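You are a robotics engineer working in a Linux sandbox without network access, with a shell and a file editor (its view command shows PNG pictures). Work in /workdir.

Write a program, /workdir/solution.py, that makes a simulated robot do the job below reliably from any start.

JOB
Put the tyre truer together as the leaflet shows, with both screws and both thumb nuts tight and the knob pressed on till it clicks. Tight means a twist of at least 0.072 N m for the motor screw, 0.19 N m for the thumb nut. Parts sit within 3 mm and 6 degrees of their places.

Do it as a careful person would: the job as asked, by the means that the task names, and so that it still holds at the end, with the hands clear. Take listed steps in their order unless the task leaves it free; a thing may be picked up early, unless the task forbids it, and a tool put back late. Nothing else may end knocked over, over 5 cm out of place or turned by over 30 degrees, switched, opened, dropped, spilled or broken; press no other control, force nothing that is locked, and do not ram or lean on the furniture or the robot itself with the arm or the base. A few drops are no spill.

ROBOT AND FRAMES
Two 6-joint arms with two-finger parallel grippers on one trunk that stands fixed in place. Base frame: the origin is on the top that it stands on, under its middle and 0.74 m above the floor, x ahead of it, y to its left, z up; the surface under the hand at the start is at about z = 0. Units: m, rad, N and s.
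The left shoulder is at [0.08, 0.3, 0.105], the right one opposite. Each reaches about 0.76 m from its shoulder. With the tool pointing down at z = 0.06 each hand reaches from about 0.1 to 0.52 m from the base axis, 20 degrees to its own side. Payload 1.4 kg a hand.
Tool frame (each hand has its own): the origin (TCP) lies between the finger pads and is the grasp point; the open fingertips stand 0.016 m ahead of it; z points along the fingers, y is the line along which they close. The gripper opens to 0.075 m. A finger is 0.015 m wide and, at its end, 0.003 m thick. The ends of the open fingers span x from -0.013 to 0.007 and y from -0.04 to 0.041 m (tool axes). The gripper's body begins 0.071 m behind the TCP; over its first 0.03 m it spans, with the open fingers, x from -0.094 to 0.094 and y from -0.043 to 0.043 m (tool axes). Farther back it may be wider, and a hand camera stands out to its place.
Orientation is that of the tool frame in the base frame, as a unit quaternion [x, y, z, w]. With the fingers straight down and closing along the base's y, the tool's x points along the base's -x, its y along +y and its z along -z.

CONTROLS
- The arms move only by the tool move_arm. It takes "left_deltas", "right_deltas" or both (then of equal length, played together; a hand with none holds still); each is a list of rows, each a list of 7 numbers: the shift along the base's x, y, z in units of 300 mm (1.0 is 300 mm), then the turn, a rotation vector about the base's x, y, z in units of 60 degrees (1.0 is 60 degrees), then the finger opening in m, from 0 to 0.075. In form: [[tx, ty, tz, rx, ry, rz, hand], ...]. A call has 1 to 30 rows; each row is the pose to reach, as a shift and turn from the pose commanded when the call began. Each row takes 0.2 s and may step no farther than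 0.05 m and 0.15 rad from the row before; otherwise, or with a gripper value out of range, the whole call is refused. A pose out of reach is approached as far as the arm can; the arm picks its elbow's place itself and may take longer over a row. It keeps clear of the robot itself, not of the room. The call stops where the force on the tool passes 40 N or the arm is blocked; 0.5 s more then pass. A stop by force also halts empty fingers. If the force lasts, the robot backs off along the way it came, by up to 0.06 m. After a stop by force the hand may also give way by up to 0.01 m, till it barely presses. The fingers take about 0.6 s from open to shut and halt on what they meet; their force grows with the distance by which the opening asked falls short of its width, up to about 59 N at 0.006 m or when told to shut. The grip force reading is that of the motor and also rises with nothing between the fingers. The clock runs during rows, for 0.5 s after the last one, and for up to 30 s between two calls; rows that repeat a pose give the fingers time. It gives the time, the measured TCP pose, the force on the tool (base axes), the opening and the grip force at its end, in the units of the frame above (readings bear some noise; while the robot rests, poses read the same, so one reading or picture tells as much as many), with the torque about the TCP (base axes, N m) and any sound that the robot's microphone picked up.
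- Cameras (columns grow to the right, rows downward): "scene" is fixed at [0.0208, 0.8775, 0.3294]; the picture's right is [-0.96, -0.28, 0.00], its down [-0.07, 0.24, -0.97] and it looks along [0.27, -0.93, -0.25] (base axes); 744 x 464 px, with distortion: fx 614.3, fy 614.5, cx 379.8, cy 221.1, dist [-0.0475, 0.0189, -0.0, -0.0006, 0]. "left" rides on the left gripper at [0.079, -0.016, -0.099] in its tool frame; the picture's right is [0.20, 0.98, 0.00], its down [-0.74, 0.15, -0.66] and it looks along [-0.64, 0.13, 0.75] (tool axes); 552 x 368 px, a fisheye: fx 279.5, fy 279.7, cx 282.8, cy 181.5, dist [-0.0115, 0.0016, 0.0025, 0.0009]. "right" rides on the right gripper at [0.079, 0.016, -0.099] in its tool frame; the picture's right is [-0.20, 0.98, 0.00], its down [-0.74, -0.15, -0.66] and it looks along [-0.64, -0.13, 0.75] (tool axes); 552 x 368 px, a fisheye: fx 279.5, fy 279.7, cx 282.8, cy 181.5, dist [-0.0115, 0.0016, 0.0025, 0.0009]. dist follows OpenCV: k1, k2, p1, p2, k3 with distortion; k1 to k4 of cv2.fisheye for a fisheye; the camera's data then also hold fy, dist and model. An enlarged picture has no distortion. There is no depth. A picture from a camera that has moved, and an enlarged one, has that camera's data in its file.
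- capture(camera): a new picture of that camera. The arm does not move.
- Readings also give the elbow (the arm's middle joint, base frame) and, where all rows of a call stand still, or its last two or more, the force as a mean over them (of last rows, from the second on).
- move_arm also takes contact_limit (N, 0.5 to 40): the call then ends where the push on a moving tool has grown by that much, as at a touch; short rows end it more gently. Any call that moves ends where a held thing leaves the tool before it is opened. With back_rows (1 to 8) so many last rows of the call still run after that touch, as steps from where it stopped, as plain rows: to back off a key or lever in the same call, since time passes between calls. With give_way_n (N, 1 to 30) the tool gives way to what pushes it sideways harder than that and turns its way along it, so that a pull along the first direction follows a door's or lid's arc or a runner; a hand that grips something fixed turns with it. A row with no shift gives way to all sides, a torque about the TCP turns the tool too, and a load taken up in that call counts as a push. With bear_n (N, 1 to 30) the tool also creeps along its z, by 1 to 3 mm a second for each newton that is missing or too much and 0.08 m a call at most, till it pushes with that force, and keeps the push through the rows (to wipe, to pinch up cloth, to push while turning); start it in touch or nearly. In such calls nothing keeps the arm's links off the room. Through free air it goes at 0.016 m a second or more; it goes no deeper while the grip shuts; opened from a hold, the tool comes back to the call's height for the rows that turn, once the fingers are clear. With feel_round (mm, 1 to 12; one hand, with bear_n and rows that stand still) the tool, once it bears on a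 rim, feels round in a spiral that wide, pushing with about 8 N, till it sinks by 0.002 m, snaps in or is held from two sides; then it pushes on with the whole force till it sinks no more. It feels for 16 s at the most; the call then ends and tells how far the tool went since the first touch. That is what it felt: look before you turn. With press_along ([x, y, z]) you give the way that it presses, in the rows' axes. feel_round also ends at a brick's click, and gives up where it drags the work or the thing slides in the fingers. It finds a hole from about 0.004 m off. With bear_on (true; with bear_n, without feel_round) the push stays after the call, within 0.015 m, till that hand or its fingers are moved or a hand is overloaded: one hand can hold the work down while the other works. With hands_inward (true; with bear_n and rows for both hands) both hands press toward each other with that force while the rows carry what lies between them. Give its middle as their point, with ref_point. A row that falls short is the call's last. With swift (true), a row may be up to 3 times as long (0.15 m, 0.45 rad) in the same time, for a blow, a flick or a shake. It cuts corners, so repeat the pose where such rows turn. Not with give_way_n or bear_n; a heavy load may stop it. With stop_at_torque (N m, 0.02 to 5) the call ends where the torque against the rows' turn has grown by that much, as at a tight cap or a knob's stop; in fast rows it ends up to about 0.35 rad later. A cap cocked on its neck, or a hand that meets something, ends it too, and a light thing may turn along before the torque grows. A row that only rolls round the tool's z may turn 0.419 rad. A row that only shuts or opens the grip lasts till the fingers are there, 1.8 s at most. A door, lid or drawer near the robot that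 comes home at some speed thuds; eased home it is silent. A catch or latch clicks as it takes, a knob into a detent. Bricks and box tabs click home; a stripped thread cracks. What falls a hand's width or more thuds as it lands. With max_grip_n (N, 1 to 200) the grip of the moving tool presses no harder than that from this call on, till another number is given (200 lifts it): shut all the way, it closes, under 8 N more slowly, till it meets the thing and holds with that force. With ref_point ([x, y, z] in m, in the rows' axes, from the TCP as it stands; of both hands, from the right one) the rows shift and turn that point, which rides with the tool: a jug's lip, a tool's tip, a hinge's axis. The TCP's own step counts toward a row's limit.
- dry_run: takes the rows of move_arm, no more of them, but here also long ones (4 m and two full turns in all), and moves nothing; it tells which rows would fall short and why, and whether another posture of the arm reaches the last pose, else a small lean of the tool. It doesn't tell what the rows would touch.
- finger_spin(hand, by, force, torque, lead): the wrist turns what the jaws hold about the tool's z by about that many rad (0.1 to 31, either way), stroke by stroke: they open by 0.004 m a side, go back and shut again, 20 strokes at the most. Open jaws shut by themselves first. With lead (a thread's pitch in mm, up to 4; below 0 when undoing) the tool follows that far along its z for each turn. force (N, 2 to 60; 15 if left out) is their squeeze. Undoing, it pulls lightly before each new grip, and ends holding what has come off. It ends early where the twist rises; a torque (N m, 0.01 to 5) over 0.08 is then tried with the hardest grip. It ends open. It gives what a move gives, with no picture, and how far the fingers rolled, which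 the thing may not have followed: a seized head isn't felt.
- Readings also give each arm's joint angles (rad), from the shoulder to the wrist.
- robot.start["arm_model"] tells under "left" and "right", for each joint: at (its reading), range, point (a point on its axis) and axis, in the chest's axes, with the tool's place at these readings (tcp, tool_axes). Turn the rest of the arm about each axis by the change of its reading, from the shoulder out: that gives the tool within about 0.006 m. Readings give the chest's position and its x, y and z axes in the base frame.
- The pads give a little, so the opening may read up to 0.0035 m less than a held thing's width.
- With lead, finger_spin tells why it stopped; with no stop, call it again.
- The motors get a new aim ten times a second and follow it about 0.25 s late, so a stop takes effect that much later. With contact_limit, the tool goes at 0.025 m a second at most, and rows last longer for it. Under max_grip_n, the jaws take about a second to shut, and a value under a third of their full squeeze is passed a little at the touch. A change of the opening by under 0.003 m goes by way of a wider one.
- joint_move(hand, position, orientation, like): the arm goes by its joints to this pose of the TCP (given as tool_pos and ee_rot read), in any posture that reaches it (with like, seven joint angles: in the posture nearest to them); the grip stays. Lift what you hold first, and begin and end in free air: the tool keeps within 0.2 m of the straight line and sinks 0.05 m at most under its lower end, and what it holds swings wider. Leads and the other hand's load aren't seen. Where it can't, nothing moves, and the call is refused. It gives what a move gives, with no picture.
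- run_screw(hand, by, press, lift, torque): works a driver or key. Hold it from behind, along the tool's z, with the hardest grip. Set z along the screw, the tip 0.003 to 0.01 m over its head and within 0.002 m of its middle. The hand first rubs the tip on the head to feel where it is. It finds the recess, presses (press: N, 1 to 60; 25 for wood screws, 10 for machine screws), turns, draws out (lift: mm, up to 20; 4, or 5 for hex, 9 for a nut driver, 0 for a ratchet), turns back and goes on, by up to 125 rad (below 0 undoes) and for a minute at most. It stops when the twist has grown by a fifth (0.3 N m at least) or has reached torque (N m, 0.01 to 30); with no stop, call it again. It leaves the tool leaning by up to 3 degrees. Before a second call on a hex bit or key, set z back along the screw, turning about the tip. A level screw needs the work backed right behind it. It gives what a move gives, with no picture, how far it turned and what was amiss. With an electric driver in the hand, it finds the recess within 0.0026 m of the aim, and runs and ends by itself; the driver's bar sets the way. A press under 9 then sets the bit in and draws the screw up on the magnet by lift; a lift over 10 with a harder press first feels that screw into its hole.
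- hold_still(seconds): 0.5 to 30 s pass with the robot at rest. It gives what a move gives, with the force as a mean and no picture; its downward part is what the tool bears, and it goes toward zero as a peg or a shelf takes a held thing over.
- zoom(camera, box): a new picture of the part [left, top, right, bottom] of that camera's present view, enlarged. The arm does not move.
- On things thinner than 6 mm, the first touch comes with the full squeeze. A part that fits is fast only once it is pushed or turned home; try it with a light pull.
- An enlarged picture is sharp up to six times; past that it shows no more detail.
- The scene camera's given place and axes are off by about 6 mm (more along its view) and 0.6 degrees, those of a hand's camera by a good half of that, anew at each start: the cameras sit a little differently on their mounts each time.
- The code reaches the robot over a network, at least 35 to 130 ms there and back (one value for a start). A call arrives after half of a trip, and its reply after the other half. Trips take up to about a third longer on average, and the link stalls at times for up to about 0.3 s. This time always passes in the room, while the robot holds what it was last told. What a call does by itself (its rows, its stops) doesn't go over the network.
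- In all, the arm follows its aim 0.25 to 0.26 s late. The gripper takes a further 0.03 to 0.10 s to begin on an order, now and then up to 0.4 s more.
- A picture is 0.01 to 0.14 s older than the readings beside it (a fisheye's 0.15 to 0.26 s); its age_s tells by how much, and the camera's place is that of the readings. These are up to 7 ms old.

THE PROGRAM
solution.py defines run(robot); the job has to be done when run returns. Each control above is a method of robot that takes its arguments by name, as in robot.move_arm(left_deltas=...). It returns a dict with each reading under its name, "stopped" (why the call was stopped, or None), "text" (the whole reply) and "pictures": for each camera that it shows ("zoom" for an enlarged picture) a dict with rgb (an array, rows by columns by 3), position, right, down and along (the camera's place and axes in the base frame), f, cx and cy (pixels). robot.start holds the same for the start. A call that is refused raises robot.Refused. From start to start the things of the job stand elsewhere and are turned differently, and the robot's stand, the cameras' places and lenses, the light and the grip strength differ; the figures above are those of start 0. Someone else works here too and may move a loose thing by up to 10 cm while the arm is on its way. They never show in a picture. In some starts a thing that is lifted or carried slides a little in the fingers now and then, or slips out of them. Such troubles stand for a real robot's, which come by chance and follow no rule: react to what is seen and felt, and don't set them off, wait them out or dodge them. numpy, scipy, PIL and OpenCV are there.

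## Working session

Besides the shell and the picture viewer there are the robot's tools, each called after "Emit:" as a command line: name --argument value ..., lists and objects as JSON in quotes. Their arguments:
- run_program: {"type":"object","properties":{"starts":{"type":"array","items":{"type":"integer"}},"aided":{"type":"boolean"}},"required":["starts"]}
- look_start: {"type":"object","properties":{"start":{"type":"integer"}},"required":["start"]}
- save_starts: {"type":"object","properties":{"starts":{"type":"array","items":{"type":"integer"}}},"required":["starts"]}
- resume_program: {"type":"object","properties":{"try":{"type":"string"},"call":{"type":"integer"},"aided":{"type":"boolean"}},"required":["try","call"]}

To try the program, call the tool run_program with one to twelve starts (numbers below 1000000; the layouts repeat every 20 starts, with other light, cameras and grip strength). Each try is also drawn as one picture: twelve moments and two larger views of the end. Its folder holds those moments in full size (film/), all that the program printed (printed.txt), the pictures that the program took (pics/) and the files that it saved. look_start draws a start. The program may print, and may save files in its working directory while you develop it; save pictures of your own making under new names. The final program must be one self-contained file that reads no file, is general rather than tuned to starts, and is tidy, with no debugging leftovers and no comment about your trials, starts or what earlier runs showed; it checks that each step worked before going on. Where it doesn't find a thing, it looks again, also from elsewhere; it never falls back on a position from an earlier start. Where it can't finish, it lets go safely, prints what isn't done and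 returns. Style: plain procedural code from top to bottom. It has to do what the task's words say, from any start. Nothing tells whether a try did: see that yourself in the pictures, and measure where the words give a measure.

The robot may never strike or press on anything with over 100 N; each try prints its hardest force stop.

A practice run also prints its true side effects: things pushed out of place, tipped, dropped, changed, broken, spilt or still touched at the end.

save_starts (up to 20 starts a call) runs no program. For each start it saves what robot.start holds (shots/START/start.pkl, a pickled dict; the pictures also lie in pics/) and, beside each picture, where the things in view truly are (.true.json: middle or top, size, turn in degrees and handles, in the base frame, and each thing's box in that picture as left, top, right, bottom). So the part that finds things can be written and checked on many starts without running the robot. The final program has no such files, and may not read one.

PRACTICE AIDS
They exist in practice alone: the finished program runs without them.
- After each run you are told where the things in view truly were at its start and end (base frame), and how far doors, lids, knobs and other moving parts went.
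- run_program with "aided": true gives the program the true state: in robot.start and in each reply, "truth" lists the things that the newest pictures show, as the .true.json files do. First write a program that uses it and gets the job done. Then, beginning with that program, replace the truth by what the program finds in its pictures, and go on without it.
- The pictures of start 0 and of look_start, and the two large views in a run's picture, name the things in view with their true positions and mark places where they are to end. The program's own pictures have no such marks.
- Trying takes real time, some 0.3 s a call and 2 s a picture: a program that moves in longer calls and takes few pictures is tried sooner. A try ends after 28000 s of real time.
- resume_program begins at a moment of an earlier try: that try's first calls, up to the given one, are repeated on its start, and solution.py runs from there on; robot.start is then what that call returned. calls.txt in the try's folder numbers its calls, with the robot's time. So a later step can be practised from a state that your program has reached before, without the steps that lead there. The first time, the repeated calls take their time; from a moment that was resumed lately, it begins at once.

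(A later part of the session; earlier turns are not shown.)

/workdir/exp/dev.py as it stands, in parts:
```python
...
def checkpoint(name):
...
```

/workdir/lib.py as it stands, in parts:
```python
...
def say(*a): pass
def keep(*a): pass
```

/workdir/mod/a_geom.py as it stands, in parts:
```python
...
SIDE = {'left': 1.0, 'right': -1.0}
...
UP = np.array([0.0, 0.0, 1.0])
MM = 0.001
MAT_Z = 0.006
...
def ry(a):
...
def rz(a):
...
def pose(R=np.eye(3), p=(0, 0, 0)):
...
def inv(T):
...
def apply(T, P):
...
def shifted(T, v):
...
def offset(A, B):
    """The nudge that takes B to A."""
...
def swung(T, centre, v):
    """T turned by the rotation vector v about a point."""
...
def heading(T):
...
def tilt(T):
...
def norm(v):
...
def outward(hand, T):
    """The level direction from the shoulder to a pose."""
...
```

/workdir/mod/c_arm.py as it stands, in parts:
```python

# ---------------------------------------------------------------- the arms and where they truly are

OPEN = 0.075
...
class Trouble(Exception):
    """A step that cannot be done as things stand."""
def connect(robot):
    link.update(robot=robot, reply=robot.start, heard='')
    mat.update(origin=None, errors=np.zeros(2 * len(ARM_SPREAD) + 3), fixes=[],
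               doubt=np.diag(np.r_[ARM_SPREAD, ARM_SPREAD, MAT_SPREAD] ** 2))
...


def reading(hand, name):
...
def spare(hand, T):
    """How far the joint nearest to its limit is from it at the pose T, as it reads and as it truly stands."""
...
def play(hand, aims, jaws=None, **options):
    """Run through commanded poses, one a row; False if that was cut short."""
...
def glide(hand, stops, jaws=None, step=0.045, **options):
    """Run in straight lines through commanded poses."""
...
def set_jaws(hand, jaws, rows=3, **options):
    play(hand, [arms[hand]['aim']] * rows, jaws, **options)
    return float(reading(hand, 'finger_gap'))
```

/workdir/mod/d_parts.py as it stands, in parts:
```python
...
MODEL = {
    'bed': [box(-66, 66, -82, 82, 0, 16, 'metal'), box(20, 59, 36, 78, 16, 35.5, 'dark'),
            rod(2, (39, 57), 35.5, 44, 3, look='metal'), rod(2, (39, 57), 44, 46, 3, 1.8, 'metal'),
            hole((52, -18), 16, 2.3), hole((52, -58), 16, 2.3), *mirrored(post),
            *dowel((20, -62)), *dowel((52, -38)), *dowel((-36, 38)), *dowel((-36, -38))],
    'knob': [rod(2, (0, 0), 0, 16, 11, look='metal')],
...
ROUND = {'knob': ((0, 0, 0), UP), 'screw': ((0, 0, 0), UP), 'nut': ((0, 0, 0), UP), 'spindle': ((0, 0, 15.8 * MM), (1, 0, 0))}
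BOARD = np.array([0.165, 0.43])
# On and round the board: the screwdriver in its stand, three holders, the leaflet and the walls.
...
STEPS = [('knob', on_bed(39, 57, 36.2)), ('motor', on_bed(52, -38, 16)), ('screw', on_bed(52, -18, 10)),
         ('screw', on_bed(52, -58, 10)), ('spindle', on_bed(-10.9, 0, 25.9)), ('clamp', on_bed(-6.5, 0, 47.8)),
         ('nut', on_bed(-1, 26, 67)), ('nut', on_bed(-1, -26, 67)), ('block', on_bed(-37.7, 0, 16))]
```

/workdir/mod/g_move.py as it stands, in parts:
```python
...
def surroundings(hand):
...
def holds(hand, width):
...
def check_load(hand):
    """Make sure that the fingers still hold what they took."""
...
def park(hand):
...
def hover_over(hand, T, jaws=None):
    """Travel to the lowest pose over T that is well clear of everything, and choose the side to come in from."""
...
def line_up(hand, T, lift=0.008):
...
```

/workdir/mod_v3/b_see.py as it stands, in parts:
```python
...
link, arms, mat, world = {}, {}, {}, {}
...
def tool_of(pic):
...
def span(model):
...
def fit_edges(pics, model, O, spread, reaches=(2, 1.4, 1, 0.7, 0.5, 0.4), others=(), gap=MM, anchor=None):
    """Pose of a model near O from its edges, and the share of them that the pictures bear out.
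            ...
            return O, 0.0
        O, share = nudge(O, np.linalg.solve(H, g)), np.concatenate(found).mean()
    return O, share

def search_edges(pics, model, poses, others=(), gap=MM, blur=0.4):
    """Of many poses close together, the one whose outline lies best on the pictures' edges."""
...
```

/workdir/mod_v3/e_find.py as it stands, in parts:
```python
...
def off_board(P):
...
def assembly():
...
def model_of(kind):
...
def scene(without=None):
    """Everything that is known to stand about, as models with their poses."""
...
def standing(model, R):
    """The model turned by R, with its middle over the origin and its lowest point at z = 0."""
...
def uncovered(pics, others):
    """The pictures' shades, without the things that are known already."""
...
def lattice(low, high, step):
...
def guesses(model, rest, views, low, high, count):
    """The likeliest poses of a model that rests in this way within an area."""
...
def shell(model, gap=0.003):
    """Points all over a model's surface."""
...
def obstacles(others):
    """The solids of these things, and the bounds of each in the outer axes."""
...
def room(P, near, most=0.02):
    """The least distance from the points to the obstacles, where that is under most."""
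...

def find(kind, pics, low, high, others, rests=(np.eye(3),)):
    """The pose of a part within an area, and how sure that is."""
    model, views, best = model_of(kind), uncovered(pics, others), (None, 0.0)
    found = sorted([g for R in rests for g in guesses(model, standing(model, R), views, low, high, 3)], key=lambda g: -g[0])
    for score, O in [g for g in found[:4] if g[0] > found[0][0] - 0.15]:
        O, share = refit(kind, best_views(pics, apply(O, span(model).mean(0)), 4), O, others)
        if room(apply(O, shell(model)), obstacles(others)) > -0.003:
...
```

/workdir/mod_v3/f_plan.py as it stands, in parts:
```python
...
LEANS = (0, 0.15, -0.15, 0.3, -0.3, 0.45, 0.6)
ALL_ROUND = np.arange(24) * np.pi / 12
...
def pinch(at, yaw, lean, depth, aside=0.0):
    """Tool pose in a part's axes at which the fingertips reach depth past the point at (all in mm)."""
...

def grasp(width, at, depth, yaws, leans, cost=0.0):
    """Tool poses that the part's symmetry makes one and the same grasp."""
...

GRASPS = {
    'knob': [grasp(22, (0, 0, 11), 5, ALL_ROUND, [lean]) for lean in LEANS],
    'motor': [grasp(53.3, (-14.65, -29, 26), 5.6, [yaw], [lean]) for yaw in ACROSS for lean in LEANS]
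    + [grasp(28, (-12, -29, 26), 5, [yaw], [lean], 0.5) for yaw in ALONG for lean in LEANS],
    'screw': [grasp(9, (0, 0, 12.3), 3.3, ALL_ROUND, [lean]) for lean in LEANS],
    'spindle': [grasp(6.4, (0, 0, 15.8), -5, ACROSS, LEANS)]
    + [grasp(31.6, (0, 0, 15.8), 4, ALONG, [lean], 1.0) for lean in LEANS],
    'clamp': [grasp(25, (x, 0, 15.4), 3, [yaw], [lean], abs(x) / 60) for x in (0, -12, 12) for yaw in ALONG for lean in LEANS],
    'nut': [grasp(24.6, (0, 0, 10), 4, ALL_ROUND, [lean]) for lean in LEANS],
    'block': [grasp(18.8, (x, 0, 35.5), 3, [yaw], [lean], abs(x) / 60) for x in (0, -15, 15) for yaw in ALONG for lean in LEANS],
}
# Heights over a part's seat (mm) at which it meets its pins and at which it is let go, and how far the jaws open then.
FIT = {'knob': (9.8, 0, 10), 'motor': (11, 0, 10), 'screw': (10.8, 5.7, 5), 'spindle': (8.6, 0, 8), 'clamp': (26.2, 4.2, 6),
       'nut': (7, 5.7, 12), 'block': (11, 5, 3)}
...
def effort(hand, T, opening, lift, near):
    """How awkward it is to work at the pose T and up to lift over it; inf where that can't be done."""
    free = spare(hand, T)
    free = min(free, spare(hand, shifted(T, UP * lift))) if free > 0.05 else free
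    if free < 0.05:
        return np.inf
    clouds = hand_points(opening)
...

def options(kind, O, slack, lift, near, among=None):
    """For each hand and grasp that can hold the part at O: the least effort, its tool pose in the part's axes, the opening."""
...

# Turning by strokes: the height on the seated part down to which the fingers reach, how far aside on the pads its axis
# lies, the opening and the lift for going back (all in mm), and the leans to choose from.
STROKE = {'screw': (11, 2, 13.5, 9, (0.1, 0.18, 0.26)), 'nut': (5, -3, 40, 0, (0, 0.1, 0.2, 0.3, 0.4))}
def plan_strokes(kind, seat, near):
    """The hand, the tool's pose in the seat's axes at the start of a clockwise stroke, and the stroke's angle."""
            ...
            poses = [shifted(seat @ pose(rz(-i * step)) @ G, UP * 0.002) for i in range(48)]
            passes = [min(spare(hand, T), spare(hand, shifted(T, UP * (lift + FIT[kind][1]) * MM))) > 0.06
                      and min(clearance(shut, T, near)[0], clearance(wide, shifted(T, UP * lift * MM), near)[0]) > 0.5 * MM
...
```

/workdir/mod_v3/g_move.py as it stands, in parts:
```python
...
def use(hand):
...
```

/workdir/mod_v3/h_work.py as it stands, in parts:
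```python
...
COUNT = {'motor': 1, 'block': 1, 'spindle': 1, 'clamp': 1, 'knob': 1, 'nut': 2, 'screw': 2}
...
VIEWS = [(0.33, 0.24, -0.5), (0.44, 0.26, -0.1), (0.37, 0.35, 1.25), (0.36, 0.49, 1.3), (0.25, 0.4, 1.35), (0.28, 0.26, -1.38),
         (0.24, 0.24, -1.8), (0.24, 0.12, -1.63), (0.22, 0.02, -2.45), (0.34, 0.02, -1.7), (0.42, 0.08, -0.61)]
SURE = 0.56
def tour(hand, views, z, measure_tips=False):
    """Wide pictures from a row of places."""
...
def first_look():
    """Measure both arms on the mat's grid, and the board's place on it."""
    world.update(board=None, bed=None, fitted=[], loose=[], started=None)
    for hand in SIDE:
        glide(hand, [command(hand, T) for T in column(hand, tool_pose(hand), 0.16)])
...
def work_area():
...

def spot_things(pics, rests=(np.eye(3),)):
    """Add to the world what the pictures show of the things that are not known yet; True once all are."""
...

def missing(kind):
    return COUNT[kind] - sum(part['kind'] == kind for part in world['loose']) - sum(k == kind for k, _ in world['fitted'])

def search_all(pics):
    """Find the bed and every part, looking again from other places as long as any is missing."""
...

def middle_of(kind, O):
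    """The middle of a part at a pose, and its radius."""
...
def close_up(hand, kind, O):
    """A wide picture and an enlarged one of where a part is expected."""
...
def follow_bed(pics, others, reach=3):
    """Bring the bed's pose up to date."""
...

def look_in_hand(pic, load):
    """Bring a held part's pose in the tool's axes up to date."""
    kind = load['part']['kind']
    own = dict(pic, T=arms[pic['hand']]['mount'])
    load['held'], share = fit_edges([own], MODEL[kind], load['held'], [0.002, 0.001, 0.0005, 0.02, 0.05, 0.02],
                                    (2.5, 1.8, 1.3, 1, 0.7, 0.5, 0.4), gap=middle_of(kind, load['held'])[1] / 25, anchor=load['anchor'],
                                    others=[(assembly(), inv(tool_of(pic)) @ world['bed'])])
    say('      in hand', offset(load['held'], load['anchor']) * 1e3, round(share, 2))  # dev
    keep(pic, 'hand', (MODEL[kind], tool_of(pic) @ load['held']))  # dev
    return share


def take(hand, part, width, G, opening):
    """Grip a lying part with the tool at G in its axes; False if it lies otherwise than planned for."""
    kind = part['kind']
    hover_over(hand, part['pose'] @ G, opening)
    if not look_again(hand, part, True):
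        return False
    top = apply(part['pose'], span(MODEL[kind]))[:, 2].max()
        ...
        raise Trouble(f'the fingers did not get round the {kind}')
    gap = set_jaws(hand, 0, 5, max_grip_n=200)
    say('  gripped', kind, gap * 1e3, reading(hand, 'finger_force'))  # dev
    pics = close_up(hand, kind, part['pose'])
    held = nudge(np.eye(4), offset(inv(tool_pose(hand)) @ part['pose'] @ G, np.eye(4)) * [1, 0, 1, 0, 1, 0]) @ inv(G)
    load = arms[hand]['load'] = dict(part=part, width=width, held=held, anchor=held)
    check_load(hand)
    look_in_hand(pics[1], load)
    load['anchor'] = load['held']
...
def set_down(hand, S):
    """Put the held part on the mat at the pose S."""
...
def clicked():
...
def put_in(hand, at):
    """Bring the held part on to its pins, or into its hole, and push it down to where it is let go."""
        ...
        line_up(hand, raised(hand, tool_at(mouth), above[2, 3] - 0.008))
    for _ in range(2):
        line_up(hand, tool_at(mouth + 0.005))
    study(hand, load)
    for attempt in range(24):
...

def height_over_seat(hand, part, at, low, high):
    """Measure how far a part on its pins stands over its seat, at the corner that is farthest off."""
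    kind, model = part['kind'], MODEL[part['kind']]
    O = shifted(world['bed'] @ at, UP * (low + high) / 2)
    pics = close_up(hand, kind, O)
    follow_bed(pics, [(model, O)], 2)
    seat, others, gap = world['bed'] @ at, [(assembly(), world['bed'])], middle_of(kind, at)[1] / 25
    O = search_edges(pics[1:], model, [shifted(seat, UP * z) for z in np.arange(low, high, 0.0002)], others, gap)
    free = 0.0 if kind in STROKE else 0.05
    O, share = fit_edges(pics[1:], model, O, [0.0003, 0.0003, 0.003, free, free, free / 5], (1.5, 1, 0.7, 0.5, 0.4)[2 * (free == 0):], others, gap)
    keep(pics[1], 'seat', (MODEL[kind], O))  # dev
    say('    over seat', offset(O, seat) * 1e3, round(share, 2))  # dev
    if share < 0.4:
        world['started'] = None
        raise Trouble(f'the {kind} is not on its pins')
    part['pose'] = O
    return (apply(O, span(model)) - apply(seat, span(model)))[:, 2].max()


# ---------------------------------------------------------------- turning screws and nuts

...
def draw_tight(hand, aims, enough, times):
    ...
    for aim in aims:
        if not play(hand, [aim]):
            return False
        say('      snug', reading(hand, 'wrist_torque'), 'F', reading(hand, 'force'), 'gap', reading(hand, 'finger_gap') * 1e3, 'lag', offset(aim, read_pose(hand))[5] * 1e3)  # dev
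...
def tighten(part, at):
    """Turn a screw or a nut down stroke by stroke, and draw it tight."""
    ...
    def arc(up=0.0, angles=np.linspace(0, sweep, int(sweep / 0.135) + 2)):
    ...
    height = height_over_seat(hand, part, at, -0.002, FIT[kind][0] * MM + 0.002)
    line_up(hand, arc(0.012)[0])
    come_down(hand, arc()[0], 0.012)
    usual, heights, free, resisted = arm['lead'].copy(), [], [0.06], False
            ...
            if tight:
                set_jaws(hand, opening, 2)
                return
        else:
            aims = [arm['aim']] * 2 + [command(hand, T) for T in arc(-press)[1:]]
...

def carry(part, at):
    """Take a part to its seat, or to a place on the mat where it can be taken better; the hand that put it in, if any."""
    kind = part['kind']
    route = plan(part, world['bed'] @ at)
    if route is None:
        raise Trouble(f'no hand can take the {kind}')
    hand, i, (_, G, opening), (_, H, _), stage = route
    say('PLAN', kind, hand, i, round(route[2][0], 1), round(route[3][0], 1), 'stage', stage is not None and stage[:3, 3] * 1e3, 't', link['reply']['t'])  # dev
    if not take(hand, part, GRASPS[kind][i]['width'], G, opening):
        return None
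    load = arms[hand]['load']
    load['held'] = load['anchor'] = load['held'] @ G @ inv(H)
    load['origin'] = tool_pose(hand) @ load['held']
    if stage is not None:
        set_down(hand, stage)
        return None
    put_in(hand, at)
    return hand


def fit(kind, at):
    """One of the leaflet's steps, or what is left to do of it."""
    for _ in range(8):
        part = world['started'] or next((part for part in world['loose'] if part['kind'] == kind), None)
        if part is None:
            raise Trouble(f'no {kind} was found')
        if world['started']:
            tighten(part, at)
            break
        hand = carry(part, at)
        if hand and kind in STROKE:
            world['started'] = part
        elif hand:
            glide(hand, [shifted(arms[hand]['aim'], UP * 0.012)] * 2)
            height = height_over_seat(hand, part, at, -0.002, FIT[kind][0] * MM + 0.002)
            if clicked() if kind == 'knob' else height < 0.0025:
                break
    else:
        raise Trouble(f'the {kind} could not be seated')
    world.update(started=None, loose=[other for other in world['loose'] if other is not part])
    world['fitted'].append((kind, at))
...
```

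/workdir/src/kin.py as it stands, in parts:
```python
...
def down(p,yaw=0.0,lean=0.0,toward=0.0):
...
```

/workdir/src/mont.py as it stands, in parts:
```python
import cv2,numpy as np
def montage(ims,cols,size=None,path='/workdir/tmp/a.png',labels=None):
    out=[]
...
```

```bash
cd /workdir; python - <<'E'
def sub(path,a,b):
    s=open(path).read(); assert s.count(a)==1,(path,a,s.count(a)); open(path,'w').write(s.replace(a,b))
def between(path,a,b,new):
    s=open(path).read(); i=s.index(a); j=s.index(b,i) if b else len(s); open(path,'w').write(s[:i]+new+s[j:])
f='mod/f_plan.py'
between(f,'def grasp(','GRASPS = {','''def grasp(width, at, depth, yaws, leans, cost=0.0, aside=0.0, use='fit'):
    """Tool poses that the part's symmetry makes one and the same grasp.

    use: to 'fit' the part, to 'raise' it when it has fallen over, or to 'shift' it as it lies.
    """
    poses = [pinch(at, yaw, lean, depth, aside) for yaw in yaws for lean in leans]
    return dict(width=width * MM, cost=cost, use=use, poses=poses)


''')
sub(f,"""    'knob': [grasp(22, (0, 0, 11), 5, ALL_ROUND, [lean]) for lean in LEANS],
""","""    'knob': [grasp(22, (0, 0, 11), 5, ALL_ROUND, [lean]) for lean in LEANS],
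""")
sub(f,"""    'screw': [grasp(9, (0, 0, 12.3), 3.3, ALL_ROUND, [lean]) for lean in LEANS],
""","""    'screw': [grasp(9, (0, 0, 12.3), 3.3, ALL_ROUND, [lean]) for lean in LEANS]
    + [grasp(9, (0, 0, 12.3), 1.4, ALL_ROUND, [lean], 0, -3 * np.sign(lean), 'raise') for lean in (0.74, 0.8, -0.58, -0.64)]
    + [grasp(9, (0, 0, 12.3), 2.2, ALL_ROUND, [lean], 0, 0, 'shift') for lean in (1.37, -1.37)]
    + [grasp(9, (0, 0, 12.3), 1.6, ALL_ROUND, [-1.05], 0, 2.5, 'shift')]
    + [grasp(9, (0, 0, 12.3), 1.6, ALL_ROUND, [1.69], 0, 2.5, 'shift')],
""")
sub(f,"""    'nut': [grasp(24.6, (0, 0, 10), 4, ALL_ROUND, [lean]) for lean in LEANS],
""","""    'nut': [grasp(24.6, (0, 0, 10), 4, ALL_ROUND, [lean]) for lean in LEANS]
    + [grasp(24.6, (0, 0, 10), 3, ALL_ROUND, [lean], 0, 0, 'raise') for lean in (0.75, 0.45, -0.45, -0.6)],
""")
sub(f,"""    free = min(free, spare(hand, shifted(T, UP * lift))) if free > 0.05 else free
    if free < 0.05:
""","""    free = min(free, spare(hand, shifted(T, UP * lift + 0.003 * outward(hand, T)))) if free > 0.04 else free
    if free < 0.04:
""")
between(f,'def options(','# Turning by strokes','''def ways(kind, *uses):
    return [(hand, i) for hand in SIDE for i, entry in enumerate(GRASPS[kind]) if entry['use'] in uses]


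def options(kind, O, slack, lift, near, among):
    """For each hand and grasp that can hold the part at O: the least effort, its tool pose in the part's axes, the opening."""
    found = {}
    for hand, i in among:
        entry = GRASPS[kind][i]
        for extra, cost in slack:
            opening, cost = min(entry['width'] + extra, OPEN), cost + entry['cost'] + world['failed'].count((kind, hand, i))
            best = min([(effort(hand, O @ G, opening, lift, near) + cost, G, opening) for G in entry['poses']],
                       key=lambda option: option[0])
            if best[0] < found.get((hand, i), [np.inf])[0]:
                found[hand, i] = best
            if best[0] < 1.5:
                break
    return found


TO_TAKE = ((0.016, 0), (0.011, 0.3), (0.007, 1.0))


def resting_places(kind, R, near):
    """Poses on the mat with room for a part that is turned by R and any yaw: a list for each of a few spots."""
    rest, centre = standing(MODEL[kind], R), world['board'][:2, 3]
    P = apply(rest, shell(MODEL[kind], 0.008))
    slim, radius = np.abs(P[:, :2]).max(0).min() + 0.008, norm(P[:, :2]).max()
    spots = [(room(np.array([[*p, MAT_Z + 0.003]]), near, radius + 0.045), *p)
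             for p in lattice(centre - BOARD + slim, centre + BOARD - slim, 0.0125)]
    yaws, chosen = ALL_ROUND[::24 if kind in ('knob', 'screw', 'nut') and R[2, 2] > 0.999 else 2], []
    for _, x, y in sorted((abs(x - 0.27) + 0.3 * abs(y) - 6 * clear, x, y) for clear, x, y in spots if clear > slim):
        if len(chosen) < 7 and all(np.hypot(x - p[0], y - p[1]) > 0.08 for p in chosen):
            chosen.append((x, y))
            poses = [pose(rz(yaw), [x, y, MAT_Z]) @ rest for yaw in yaws]
            yield [S for S in poses if room(apply(S, P), near) > 0.008 and off_board(apply(S, P)).max() < -0.003]


def handiest(found):
    return dict(sorted(found.items(), key=lambda item: item[1][0])[:8])


def by_way_of_mat(kind, R, takes, onward, near):
    """The best route that puts a part down, turned by R, where one of the onward grasps can take it; a cost comes first."""
    best, floor = (np.inf,), min(t[0] for t in takes.values()) + 2 * min(p[0] for p in onward.values())
    for places in resting_places(kind, R, near):
        for S in places:
            again = options(kind, S, TO_TAKE[:1], 0.025, near, onward)
            downs = options(kind, S, TO_TAKE[1:2], 0.025, near, takes) if again else {}
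            for key in downs:
                cost = takes[key][0] + downs[key][0] + min(again[k][0] + 2 * onward[k][0] for k in again)
                if cost < best[0]:
                    best = cost, *key, takes[key], downs[key], S
        if best[0] < floor + 1.5:
            break
    return best


def plan(part, seat):
    """The next carry toward a seat: the hand, its grasp, how it takes the part, how it lets go, and where if not there."""
    kind, O, near = part['kind'], part['pose'], obstacles(scene(part))
    mouth, release, slack = np.array(FIT[kind]) * MM
    takes = options(kind, O, TO_TAKE, 0.025, near, ways(kind, 'fit', *['raise'] * int(tilt(O) > 0.3)))
    puts = options(kind, shifted(seat, UP * release), [(slack, 0)], mouth - release + 0.012, near, ways(kind, 'fit'))
    routes = [(takes[key][0] + 2 * puts[key][0], *key, takes[key], puts[key], None) for key in takes if key in puts]
    best, detour = min(routes, key=lambda route: route[0], default=(np.inf,)), 5 if kind == 'screw' else 1.5
    if takes and puts and best[0] > min(t[0] for t in takes.values()) + 2 * min(p[0] for p in puts.values()) + detour + 0.5:
        route = by_way_of_mat(kind, np.eye(3), handiest(takes), handiest(puts), near)
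        best = route if route[0] + detour < best[0] else best
    if best[0] == np.inf and kind in FALLEN and tilt(O) > 1:
        takes = options(kind, O, TO_TAKE, 0.025, near, ways(kind, 'shift'))
        if takes:
            best = by_way_of_mat(kind, FALLEN[kind], takes, dict.fromkeys(ways(kind, 'raise'), (0.5,)), near)
    if best[0] == np.inf:
        raise Trouble(f'no hand can bring the {kind} to its place')
    return best[1:]


''')
sub(f,"passes = [min(spare(hand, T), spare(hand, shifted(T, UP * (lift + FIT[kind][1]) * MM))) > 0.06","passes = [min(spare(hand, T), spare(hand, shifted(T, UP * (lift + FIT[kind][1]) * MM + 0.003 * outward(hand, T)))) > 0.05")
sub('mod/d_parts.py',"BOARD = np.array","# How a part lies when it has fallen over.\nFALLEN = {'screw': ry(1.37), 'nut': ry(0.56)}\nBOARD = np.array")
E
python build.py; cd tmp; cat > pl.py <<'E'
from sv import *
def info(h,T): 
    return f'l{np.degrees(np.arccos(-T[2,2])):.0f}'
def setup(n):
    s=pickle.load(open(f'/workdir/data/sv/state{n}.pkl','rb'));arms.update(s['arms']);mat.update(s['mat'])
    if n in(4,8,13):mat['errors']*=0
    world.update(pickle.load(open(f'/workdir/data/sv/world{n}.pkl','rb')),failed=[])
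    if n in (4,8):
        s=pickle.load(open(f'/workdir/runs/033_start{n+20}/survey.pkl','rb'));arms.update(s['arms']);mat.update(s['mat']);world.update(s['world'])
    sc=[p for p in world['loose'] if p['kind']=='screw']
    if len(sc)>2:world['loose']=[p for p in world['loose'] if p is not sc[2]]
if __name__=='__main__':
  for n in eval(sys.argv[1]):
    setup(n)
    t0=time.time();line=f'{n:2d}'
    for kind,at in STEPS:
        part=[p for p in world['loose'] if p['kind']==kind][0];seat=world['bed']@at;line+=f' |{kind[:2]}'
        for k in range(3):
            try:h,i,take,put,S=plan(part,seat)
            except Trouble: line+=f' NONE at {part["pose"][:3,3]}';break
            line+=f' {h[0]}{i} {take[0]:.1f}>{put[0]:.1f}'+(' '+info(h,seat@put[1]) if S is None and kind=='screw' else '')
            if S is None:break
            part['pose']=S
        world['loose']=[p for p in world['loose'] if p is not part]
        if kind in STROKE:
            r=plan_strokes(kind,seat,obstacles(scene()));line+=f' S{r[0][0]}{np.degrees(r[2]):.0f}' if r else ' NO STROKE'
        world['fitted'].append((kind,at))
    print(line,f'{time.time()-t0:.0f}s',flush=True)
E
(python pl.py 'range(10)' > p1.txt 2>&1 &  python pl.py 'range(10,20)' > p2.txt 2>&1; wait); cat p1.txt p2.txt
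```

```text
 0 |kn l0 0.0>0.5 |mo l1 0.5>0.3 |sc l1 0.1>2.3 l9 Sl180 |sc l0 0.9>2.0 l0 Sl150 |sp r0 0.3>0.9 |cl l25 0.3>0.8 |nu r0 0.0>0.4 l1 0.2>0.2 Sl195 |nu r3 0.5>0.8 Sl195 |bl r0 0.0>0.3 l15 0.6>1.8 5s
 1 |kn r0 0.0>0.5 |mo l0 0.3>0.5 r0 0.0>0.1 |sc l4 0.2>2.9 l17 Sr172 |sc r0 0.0>1.2 l0 Sr188 |sp r0 0.2>0.1 |cl r7 0.2>0.2 |nu r0 0.1>0.1 Sr195 |nu r0 0.0>0.1 Sr195 |bl r0 0.0>0.3 r35 0.3>1.6 5s
 2 |kn l0 0.0>0.7 |mo l8 0.4>0.3 l3 0.2>1.7 |sc l3 1.0>3.2 l17 Sr120 |sc r0 0.0>1.4 l0 Sr188 |sp r0 0.5>0.3 |cl r38 0.4>0.6 |nu l1 0.1>0.5 Sl195 |nu r2 0.2>0.3 Sr165 |bl r36 0.4>1.8 5s
 3 |kn l0 0.0>0.7 |mo l7 0.0>0.4 r1 0.1>0.3 |sc r4 1.6>2.5 l17 Sr172 |sc l5 1.0>3.6 l26 Sr180 |sp r0 0.3>0.3 |cl r0 0.0>0.3 r38 0.4>0.6 |nu r2 0.1>0.4 Sl180 |nu r2 1.6>0.2 Sr195 |bl r35 0.5>1.9 5s
 4 |kn r0 0.6>0.6 |mo l1 0.9>0.5 r0 0.0>0.1 |sc r0 0.2>1.3 l0 Sr180 |sc r0 0.4>1.3 l0 Sr195 |sp r0 0.2>0.1 |cl r7 0.0>0.3 |nu r0 0.4>0.1 Sr195 |nu r0 0.0>0.1 Sr195 |bl r35 0.7>1.6 4s
 5 |kn l0 0.1>0.3 |mo l0 0.0>0.2 |sc l0 0.0>1.3 l0 Sl172 |sc l0 0.5>1.4 l0 Sl195 |sp l0 0.0>0.1 |cl r38 0.4>0.8 |nu l2 0.8>0.1 Sl195 |nu l0 0.2>0.1 Sl195 |bl r36 0.6>2.0 5s
 6 |kn l0 0.3>0.7 |mo l7 0.1>1.0 r1 0.1>0.3 |sc l4 0.6>3.0 l17 Sr172 |sc r0 0.2>1.4 l0 Sr180 |sp r0 0.0>0.3 |cl r8 0.0>0.6 |nu r2 0.4>0.5 Sl195 |nu r0 0.1>0.2 Sr195 |bl r0 0.2>0.3 r35 0.3>1.7 5s
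 7 |kn l0 0.2>0.5 |mo r1 0.2>0.4 |sc l4 0.5>2.7 l17 Sl135 |sc l2 0.0>2.8 l9 Sr172 |sp r0 0.1>0.3 |cl r0 0.0>0.3 r38 0.4>0.6 |nu r3 0.5>0.6 Sl195 |nu r2 0.1>0.4 Sl195 |bl r36 0.3>1.9 5s
 8 |kn l0 0.0>0.5 |mo l1 0.0>0.5 |sc l1 0.1>2.5 l9 Sl135 |sc l0 0.0>2.3 l0 Sl127 |sp r0 0.6>0.6 |cl r0 0.1>0.3 l15 0.8>0.5 |nu l0 0.0>0.3 Sl195 |nu r3 0.2>0.5 Sl195 |bl r1 0.2>0.4 r38 0.4>2.2 5s
 9 |kn l0 0.0>0.6 |mo l7 0.2>0.4 r3 1.0>1.1 |sc r0 0.4>1.3 l0 Sr172 |sc r0 0.1>1.2 l0 Sr188 |sp r0 0.0>0.1 |cl r0 0.1>0.3 r7 0.0>0.3 |nu r0 0.0>0.2 Sr195 |nu r0 0.1>0.1 Sr195 |bl r35 0.3>1.6 7s
10 |kn l0 0.0>0.4 |mo l1 0.2>0.3 |sc l0 0.0>1.6 l0 Sr158 |sc r0 0.6>1.3 l0 Sl195 |sp r0 0.2>0.2 |cl r8 0.0>0.5 |nu r2 0.0>0.4 Sl195 |nu r0 0.0>0.2 Sl195 |bl r35 0.3>1.7 5s
11 |kn l0 0.0>0.4 |mo l1 0.1>0.3 |sc l0 0.1>1.6 l0 Sl180 |sc l0 0.1>1.6 l0 Sl195 |sp r0 0.1>0.9 |cl r0 0.0>0.3 l1 0.4>0.4 |nu r0 0.1>0.4 l0 0.3>0.1 Sl195 |nu l1 0.1>0.2 Sl195 |bl r9 0.6>0.4 l28 0.9>1.6 5s
12 |kn l0 0.0>0.6 |mo r1 0.7>0.3 |sc l4 0.2>3.0 l17 Sr165 |sc l4 0.5>3.6 l17 Sr180 |sp r0 0.3>0.3 |cl r8 0.1>0.6 |nu r2 0.0>0.4 Sl188 |nu r0 0.0>0.2 Sr195 |bl r35 0.3>1.7 4s
13 |kn r0 0.0>0.5 |mo l7 0.0>0.4 r0 0.0>0.1 |sc l4 0.5>2.9 l17 Sr172 |sc r0 0.2>1.2 l0 Sr188 |sp r0 0.0>0.1 |cl r7 0.0>0.2 |nu r0 0.0>0.1 Sr195 |nu l7 0.2>1.5 r0 0.1>0.1 Sr195 |bl r35 0.3>1.6 8s
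14 |kn l0 0.1>0.4 |mo l1 1.7>0.3 |sc l0 0.0>1.5 l0 Sr165 |sc r0 0.2>1.3 l0 Sl195 |sp r0 0.1>0.4 |cl r38 0.4>0.6 |nu l0 0.0>0.1 Sl195 |nu r1 0.1>0.4 Sl195 |bl r0 0.1>0.3 r36 0.3>1.9 5s
15 |kn l0 0.4>0.7 |mo l3 0.2>0.5 r1 0.2>0.3 |sc l4 0.2>3.1 l17 Sr172 |sc r0 0.0>1.4 l0 Sr180 |sp r0 0.1>0.3 |cl r8 0.1>0.6 |nu r2 0.2>0.5 Sl195 |nu r0 0.0>0.2 Sr195 |bl r35 0.3>1.7 5s
16 |kn l2 0.3>1.3 |mo r0 0.2>0.3 |sc l0 0.0>0.4 r0 0.1>1.5 l0 Sr172 |sc r2 1.0>1.8 l9 Sr188 |sp r0 0.3>0.2 |cl r8 0.1>0.4 |nu r1 0.0>0.3 Sr195 |nu r0 0.0>0.1 Sr195 |bl r21 1.0>1.6 5s
17 |kn l0 0.2>0.5 |mo l7 0.0>0.3 l1 0.0>0.5 |sc l1 0.0>2.6 l9 Sl135 |sc r0 0.0>1.6 l0 Sr158 |sp r0 0.1>0.5 |cl l29 1.4>0.8 |nu l0 0.0>0.3 Sl195 |nu r2 0.1>0.4 Sl195 |bl r36 0.3>2.0 5s
18 |kn l0 0.0>0.6 |mo r1 0.3>0.3 |sc r1 1.1>2.3 l9 Sr165 |sc r0 0.0>1.4 l0 Sr180 |sp r0 0.1>0.3 |cl r8 0.2>0.8 |nu r3 0.2>0.5 Sl195 |nu l3 0.3>0.7 Sr195 |bl r35 0.3>1.8 5s
19 |kn l0 0.5>0.4 |mo l1 0.2>0.3 |sc l0 0.3>1.4 l0 Sr158 |sc r0 0.0>1.3 l0 Sl195 |sp r0 0.1>0.3 |cl r0 0.0>0.3 r8 0.0>0.6 |nu r2 0.1>0.4 Sl195 |nu r0 0.0>0.2 Sl195 |bl r35 0.3>1.8 7s
```

```bash
cd /workdir; python - <<'E'
def sub(path,a,b):
    s=open(path).read(); assert s.count(a)==1,(path,a,s.count(a)); open(path,'w').write(s.replace(a,b))
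def between(path,a,b,new):
    s=open(path).read(); i=s.index(a); j=s.index(b,i) if b else len(s); open(path,'w').write(s[:i]+new+s[j:])
e='mod/e_find.py'
sub(e,'''def find(kind, pics, low, high, others, rests=(np.eye(3),)):
    """The pose of a part within an area, and how sure that is."""
    model, views, best = model_of(kind), uncovered(pics, others), (None, 0.0)
    found = sorted([g for R in rests for g in guesses(model, standing(model, R), views, low, high, 3)], key=lambda g: -g[0])
    for score, O in [g for g in found[:4] if g[0] > found[0][0] - 0.15]:
''','''def find(kind, R, pics, low, high, others):
    """The pose of a part that rests as R turns it within an area, and how sure that is."""
    model, views, best = model_of(kind), uncovered(pics, others), (None, 0.0)
    found = guesses(model, standing(model, R), views, low, high, 4)
    for score, O in [g for g in found if g[0] > max(found, key=lambda g: g[0])[0] - 0.15]:
''')
h='mod/h_work.py'
sub(h,"world.update(board=None, bed=None, fitted=[], loose=[], started=None)\n    for hand","for hand")
sub('mod/c_arm.py',"    mat.update(origin=None","    world.update(board=None, bed=None, fitted=[], loose=[], placed=None, failed=[], choice=None)\n    mat.update(origin=None")
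between(h,'def spot_things(','def missing(','''def spot_things(pics, least, fallen):
    """Add to the world what the pictures show of the things that are not known yet; True once all are."""
    if world['bed'] is None:
        O, sure = find('bed', np.eye(3), pics, *work_area(), scene())
        say('found bed', round(sure, 2), O is not None and O[:3, 3] * 1e3)  # dev
        if sure < least - 0.08:
            return False
        world['bed'] = O
    for kind in COUNT:
        rests = [np.eye(3), FALLEN[kind]] if fallen and kind in FALLEN else [np.eye(3)]
        while missing(kind):
            O, sure = max((find(kind, R, pics, *work_area(), scene()) for R in rests), key=lambda found: found[1])
            say('found', kind, round(sure, 2), O is not None and (O[:3, 3] * 1e3, round(np.degrees(heading(O))), round(np.degrees(tilt(O)))))  # dev
            if sure < least:
                break
            world['loose'].append(dict(kind=kind, pose=O))
    return not any(map(missing, COUNT))


''')
between(h,'def search_all(','def middle_of(','''def search_all(pics, fallen=False):
    """Find the bed and every part, looking again from other places as long as any is missing."""
    for shift in ((0.02, 0.04, 0.2), (-0.03, -0.03, -0.2)):
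        if spot_things(pics, SURE, fallen) or spot_things(pics, SURE, True):
            return
        for hand in SIDE:
            use(hand)
            pics = pics[-33:] + tour(hand, np.array(VIEWS) + shift, 0.15)
    spot_things(pics, SURE - 0.1, True)
    if world['bed'] is None:
        raise Trouble('the bed was not found')


''')
between(h,'def look_in_hand(','def take(','''def look_in_hand(pic, load):
    """Bring a held part's pose in the tool's axes up to date, searching wider where it may have slid."""
    model, gap = MODEL[load['part']['kind']], middle_of(load['part']['kind'], load['held'])[1] / 25
    own, others = [dict(pic, T=arms[pic['hand']]['mount'])], [(assembly(), inv(tool_of(pic)) @ world['bed'])]
    spread, reaches = [0.002, 0.001, 0.0005, 0.02, 0.05, 0.02], (2.5, 1.8, 1.3, 1, 0.7, 0.5, 0.4)
    load['held'], share = fit_edges(own, model, load['held'], spread, reaches, others, gap, load['anchor'])
    if share < 0.6:
        tries = [swung(shifted(load['held'], np.array([x, 0, z]) * MM), np.array([0, 0, 0.012]), [0, pitch, 0])
                 for x in range(-6, 7) for z in range(-3, 6) for pitch in np.linspace(-0.3, 0.3, 19)]
        slid, better = fit_edges(own, model, search_edges(own, model, tries, others, gap, 0.7), spread, reaches[2:], others, gap)
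        say('      slid?', offset(slid, load['held']) * 1e3, round(share, 2), round(better, 2))  # dev
        if better > max(share + 0.12, 0.5):
            load['held'] = load['anchor'] = slid
    say('      in hand', offset(load['held'], load['anchor']) * 1e3, round(share, 2))  # dev
    keep(pic, 'hand', (model, tool_of(pic) @ load['held']))  # dev


''')
sub(h,'''    gap = set_jaws(hand, 0, 5, max_grip_n=200)
    say('  gripped', kind, gap * 1e3, reading(hand, 'finger_force'))  # dev
''','''    set_jaws(hand, 0, 5, max_grip_n=200)
    say('  gripped', kind, reading(hand, 'finger_gap') * 1e3, reading(hand, 'finger_force'))  # dev
    if not holds(hand, width):
        set_jaws(hand, opening)
        raise Trouble(f'the fingers did not grip the {kind}')
''')
sub(h,'''held=held, anchor=held)
    check_load(hand)
''','''held=held, anchor=held)
''')
sub('mod/c_arm.py','''    play(hand, [arms[hand]['aim']] * rows, jaws, **options)
    return float(reading(hand, 'finger_gap'))
''','''    play(hand, [arms[hand]['aim']] * rows, jaws, **options)
''')
between(h,'def height_over_seat(','# -------------------------------------------------------------'+'--- turning','''def height_over_seat(hand, part, at, low, high):
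    """Measure how far a part on its pins stands over its seat, at the corner that is farthest off."""
    kind, model = part['kind'], MODEL[part['kind']]
    O = shifted(world['bed'] @ at, UP * (low + high) / 2)
    pics = close_up(hand, kind, O)
    follow_bed(pics, [(model, O)], 2)
    O, share = find_on_pins(pics[1], kind, at, low, high)
    keep(pics[1], 'seat', (MODEL[kind], O))  # dev
    say('    over seat', offset(O, world['bed'] @ at) * 1e3, round(share, 2))  # dev
    if share < 0.42:
        world['placed'] = None
        raise Trouble(f'the {kind} is not on its pins')
    part['pose'] = O
    return (apply(O, span(model)) - apply(world['bed'] @ at, span(model)))[:, 2].max()


''')
sub(h,'def height_over_seat(','''def find_on_pins(pic, kind, at, low, high):
    """A part's pose between two heights over its seat and the share of its edges that fit; off centre only if need be."""
    model, seat, others = MODEL[kind], world['bed'] @ at, [(assembly(), world['bed'])]
    gap, free, fits = middle_of(kind, at)[1] / 25, 0.0 if kind in STROKE else 0.05, []
    for play_, doubt in ((0, 0.0), (0.0016, 0.1)):
        tries = [shifted(seat, [*xy, z]) for xy in lattice([-play_] * 2, [play_] * 2, 0.0004) for z in np.arange(low, high, 0.0003)]
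        O, share = fit_edges([pic], model, search_edges([pic], model, tries, others, gap), [0.0003, 0.0003, 0.003, free, free, free / 5],
                             (1.5, 1, 0.7, 0.5, 0.4)[2 * (free == 0):], others, gap)
        fits.append((O, share - doubt))
        if share > 0.7:
            break
    return max(fits, key=lambda fit: fit[1])


def height_over_seat(''')
E
python build.py; cd tmp; cat > seat2.py <<'E'
from show import *
import time
def info(p):
    m=p['fits'][0][0]
    k=[k for k in MODEL if len(MODEL[k])==len(m) and np.allclose(span(MODEL[k]),span(m),atol=0.002)][0]
    return k
R={}
for n in range(20,32):
    d,L=pics_of(f'033_start{n}');S=[p for p in L if p['tag']=='seat'];last=None
    for p in S:
        k=info(p);q=opened(p);i=len(world['fitted'])
        if i==last and np.random.rand()>0.1:continue
        last=i;at=STEPS[i][1];z=(p['fits'][0][1]-world['bed']@at)[2,3]
        t=time.time();O,s=find_on_pins(q,k,at,-0.002,FIT[k][0]*MM+0.002);t=time.time()-t
        neg=None
        if i in(2,6):neg=find_on_pins(q,k,STEPS[i+1][1],-0.002,FIT[k][0]*MM+0.002)[1]
        R.setdefault(k,[]).append((s,neg))
        if s<0.7:print(n,k,round(z*1e3,1),offset(O,world['bed']@at)*1e3,round(s,2),round(t,1))
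    S=[p for p in L if p['tag']=='hand'];last=None
for k in R:print(k,np.sort([r[0] for r in R[k]])[:8],'neg',np.sort([r[1] for r in R[k] if r[1] is not None])[::-1][:8])
E
python seat2.py
```

```text
Traceback (most recent call last):
  File "/workdir/tmp/seat2.py", line 11, in <module>
    k=info(p);q=opened(p);i=len(world['fitted'])
  File "/workdir/tmp/seat2.py", line 5, in info
    k=[k for k in MODEL if len(MODEL[k])==len(m) and np.allclose(span(MODEL[k]),span(m),atol=0.002)][0]
                                                     ~~~~~~~~~~~^^^^^^^^^^^^^^^^^^^^^^^^^^^^^^^^^^^
ValueError: operands could not be broadcast together with shapes (24,3) (128,3) 
```

```bash
cd /workdir/tmp; sed -i 's/k=info(p);q=opened(p);i=len(world\[.fitted.\])/q=opened(p);i=len(world["fitted"]);k=STEPS[i][0]/' seat2.py; python seat2.py
```

```text
21 spindle 0.2 [ -0.05   0.44   0.15   2.22 -20.61   2.16] 0.66 0.1
22 spindle 0.8 [ -0.06  -0.25   0.83   3.61 -25.33   5.27] 0.6 0.1
23 spindle 0.1 [ 0.03 -0.06  0.14  1.79 10.74  0.46] 0.67 0.1
25 spindle -1.1 [-0.77  0.75 -0.04 -2.77 15.02 -0.26] 0.58 0.1
26 spindle 0.2 [-0.01 -0.16  0.23  2.24 -2.98  1.74] 0.65 0.1
26 nut 4.1 [-1.27  0.24  4.5   0.   -0.   -0.  ] 0.68 0.1
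28 spindle 0.6 [-0.36 -0.71  0.2  -0.86 18.88 -2.58] 0.55 0.1
29 spindle -0.1 [ -0.06   0.34  -0.11  -0.59 -24.59   1.26] 0.57 0.1
30 spindle 0.7 [ -0.03  -0.33   0.68   3.22 -13.63   4.99] 0.53 0.1
30 nut 5.3 [-0.11 -0.12  5.31  0.   -0.    0.  ] 0.69 0.1
knob [0.74 0.79 0.82 0.82 0.84 0.85 0.86 0.87] neg []
motor [0.76 0.76 0.79 0.79 0.82 0.82 0.83 0.83] neg []
screw [0.91 0.92 0.94 0.94 0.94 0.95 0.95 0.96] neg [1. 0. 0. 0. 0. 0. 0. 0.]
spindle [0.53 0.55 0.57 0.58 0.6  0.65 0.66 0.67] neg []
clamp [0.72 0.79 0.79 0.82 0.82 0.85 0.89 0.9 ] neg []
nut [0.68 0.69 0.72 0.73 0.73 0.74 0.76 0.76] neg [0. 0. 0. 0. 0. 0. 0. 0.]
block [0.83 0.84 0.85 0.86 0.88 0.89 0.91 0.91] neg []
```

```bash
cd /workdir/tmp; cat > seat3.py <<'E'
from show import *
R={}
for n in range(20,32):
    d,L=pics_of(f'033_start{n}');S={}
    for p in L:
        if p['tag']=='seat':S[len(pickle.loads(p['world'])['fitted'])]=p
    for i,js in {1:(2,3),4:(5,),5:(6,7),6:(8,),3:(4,),2:(4,)}.items():
        if i not in S:continue
        q=opened(S[i]);world['fitted']=STEPS[:i+1]
        for j in js:
            k,at=STEPS[j];s=find_on_pins(q,k,at,-0.002,FIT[k][0]*MM+0.002)[1]
            if s>0:R.setdefault(k,[]).append(s)
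for k in R:print(k,np.sort(R[k])[::-1][:12])
E
python seat3.py
```

```text
screw [1.   1.   0.9  0.83 0.62 0.43 0.42 0.41 0.33 0.26 0.25 0.2 ]
clamp [0.39 0.37 0.35 0.33 0.31 0.3  0.29 0.29 0.28 0.23]
nut [0.25 0.24 0.23 0.23 0.21 0.2  0.19 0.19 0.18 0.17 0.17 0.17]
block [0.38 0.37 0.22 0.19 0.14 0.13 0.12 0.1  0.08]
```

```bash
cd /workdir; python - <<'E'
def sub(path,a,b):
    s=open(path).read(); assert s.count(a)==1,(path,a,s.count(a)); open(path,'w').write(s.replace(a,b))
def between(path,a,b,new):
    s=open(path).read(); i=s.index(a); j=s.index(b,i) if b else len(s); open(path,'w').write(s[:i]+new+s[j:])
sub('mod/b_see.py',"np.concatenate(found).mean()","np.concatenate(found).sum() / max(sum(map(len, found)), 25)")
h='mod/h_work.py'
sub(h,"for play_, doubt in","for aside, doubt in");sub(h,"lattice([-play_] * 2, [play_] * 2,","lattice([-aside] * 2, [aside] * 2,")
sub(h,"        if not play(hand, [aim]):\n","        if not glide(hand, [aim]):\n")
sub(h,"""    line_up(hand, arc(0.012)[0])
    come_down""","""    for _ in range(2):
        line_up(hand, arc(0.012)[0])
    come_down""")
between(h,'def carry(',None,'''def carry(part, at):
    """Take a part to its seat, or to a place on the mat where it can be taken better."""
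    kind = part['kind']
    hand, i, (_, G, opening), (_, H, _), stage = route = plan(part, world['bed'] @ at)
    say('PLAN', kind, hand, i, round(route[2][0], 1), round(route[3][0], 1), 'stage', stage is not None and stage[:3, 3] * 1e3, 't', link['reply']['t'])  # dev
    world['choice'] = kind, hand, i
    if take(hand, part, GRASPS[kind][i]['width'], G, opening):
        load = arms[hand]['load']
        load['held'] = load['anchor'] = load['held'] @ G @ inv(H)
        if stage is not None:
            set_down(hand, stage)
        else:
            put_in(hand, at)
            world['placed'] = part
            part.update(hand=hand, grasp=H)
    world['choice'] = None


def is_seated(part, at):
    """Look from above whether a part that needs no turning has gone all the way down."""
    kind, hand = part['kind'], part['hand']
    hover_over(hand, shifted(world['bed'] @ at @ part['grasp'], UP * FIT[kind][1] * MM), arms[hand]['jaws'])
    height = height_over_seat(hand, part, at, -0.002, FIT[kind][0] * MM + 0.002)
    return height < 0.0025 and (kind != 'knob' or clicked())


def fit(kind, at):
    """One of the leaflet's steps, or what is left to do of it."""
    for _ in range(12):
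        part = world['placed'] or next((part for part in world['loose'] if part['kind'] == kind), None)
        if part is None or missing(kind):
            raise Trouble(f'a {kind} was not found')
        if not world['placed']:
            carry(part, at)
        elif tighten(part, at) if kind in STROKE else is_seated(part, at):
            world.update(placed=None, loose=[other for other in world['loose'] if other is not part])
            world['fitted'].append((kind, at))
            return
        else:
            world['placed'] = None
    raise Trouble(f'the {kind} could not be seated')


def put_aside(hand):
    """Set the held part down where there is room for it."""
    load = arms[hand]['load']
    kind, near = load['part']['kind'], surroundings(hand)
    rests = [np.eye(3), FALLEN.get(kind, np.eye(3))]
    places = [pose(rz(yaw), S[:3, 3]) if kind in UPRIGHT and tilt(S) < 0.1 else S
              for R in rests for spot in resting_places(kind, R, near) for S in spot for yaw in ALL_ROUND[::2]]
    set_down(hand, min(places, key=lambda S: effort(hand, S @ inv(load['held']), load['width'] + 0.011, 0.025, near) + 3 * tilt(S)))


def free_hands():
    """Put down what the hands hold, and take them out of the way."""
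    for hand, arm in arms.items():
        if arm['load']:
            put_aside(hand)
        elif not arm['parked']:
            set_jaws(hand, max(arm['jaws'], reading(hand, 'finger_gap') + 0.006))
    for hand in SIDE:
        park(hand)


def start_afresh(kind, at):
    """Find everything anew. A part that was let go at its seat and shows nowhere else is taken to be there."""
    free_hands()
    pics = [pic for hand in SIDE for pic in tour(hand, VIEWS, 0.17)]
    seated, bed = next((part for part in world['loose'] if 'grasp' in part), None), world['bed']
    world.update(bed=None, loose=[seated] if world['placed'] else [])
    try:
        search_all(pics, True)
    finally:
        world['bed'] = bed if world['bed'] is None else world['bed']
    if seated and missing(kind):
        world['loose'].append(seated)
        world['placed'] = seated
    if world['placed']:
        seated['pose'] = world['bed'] @ at


def do_step(kind, at):
    for attempt in range(5):
        try:
            if attempt:
                start_afresh(kind, at)
            return fit(kind, at)
        except (Trouble, link['robot'].Refused) as trouble:
            say('TROUBLE', trouble)  # dev
            reason = str(trouble)
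            world['failed'].append(world['choice'])
            world['choice'] = None
    raise Trouble(reason)


def run(robot):
    connect(robot)
    try:
        search_all(first_look())
        checkpoint('survey')  # dev
        for kind, at in STEPS:
            do_step(kind, at)
            checkpoint(f'step{len(world["fitted"])}')  # dev
    except (Trouble, robot.Refused) as trouble:
        print(f"Not done: {', '.join(kind for kind, _ in STEPS[len(world['fitted']):])} ({trouble}).")
    for _ in range(3):
        try:
            return free_hands()
        except (Trouble, robot.Refused) as trouble:
            print(f'The hands are not clear yet ({trouble}).')
''')
sub(h,"""                set_jaws(hand, opening, 2)
                return
""","""                set_jaws(hand, opening, 2)
                return True
""")
E
```

```text
(no output)
```

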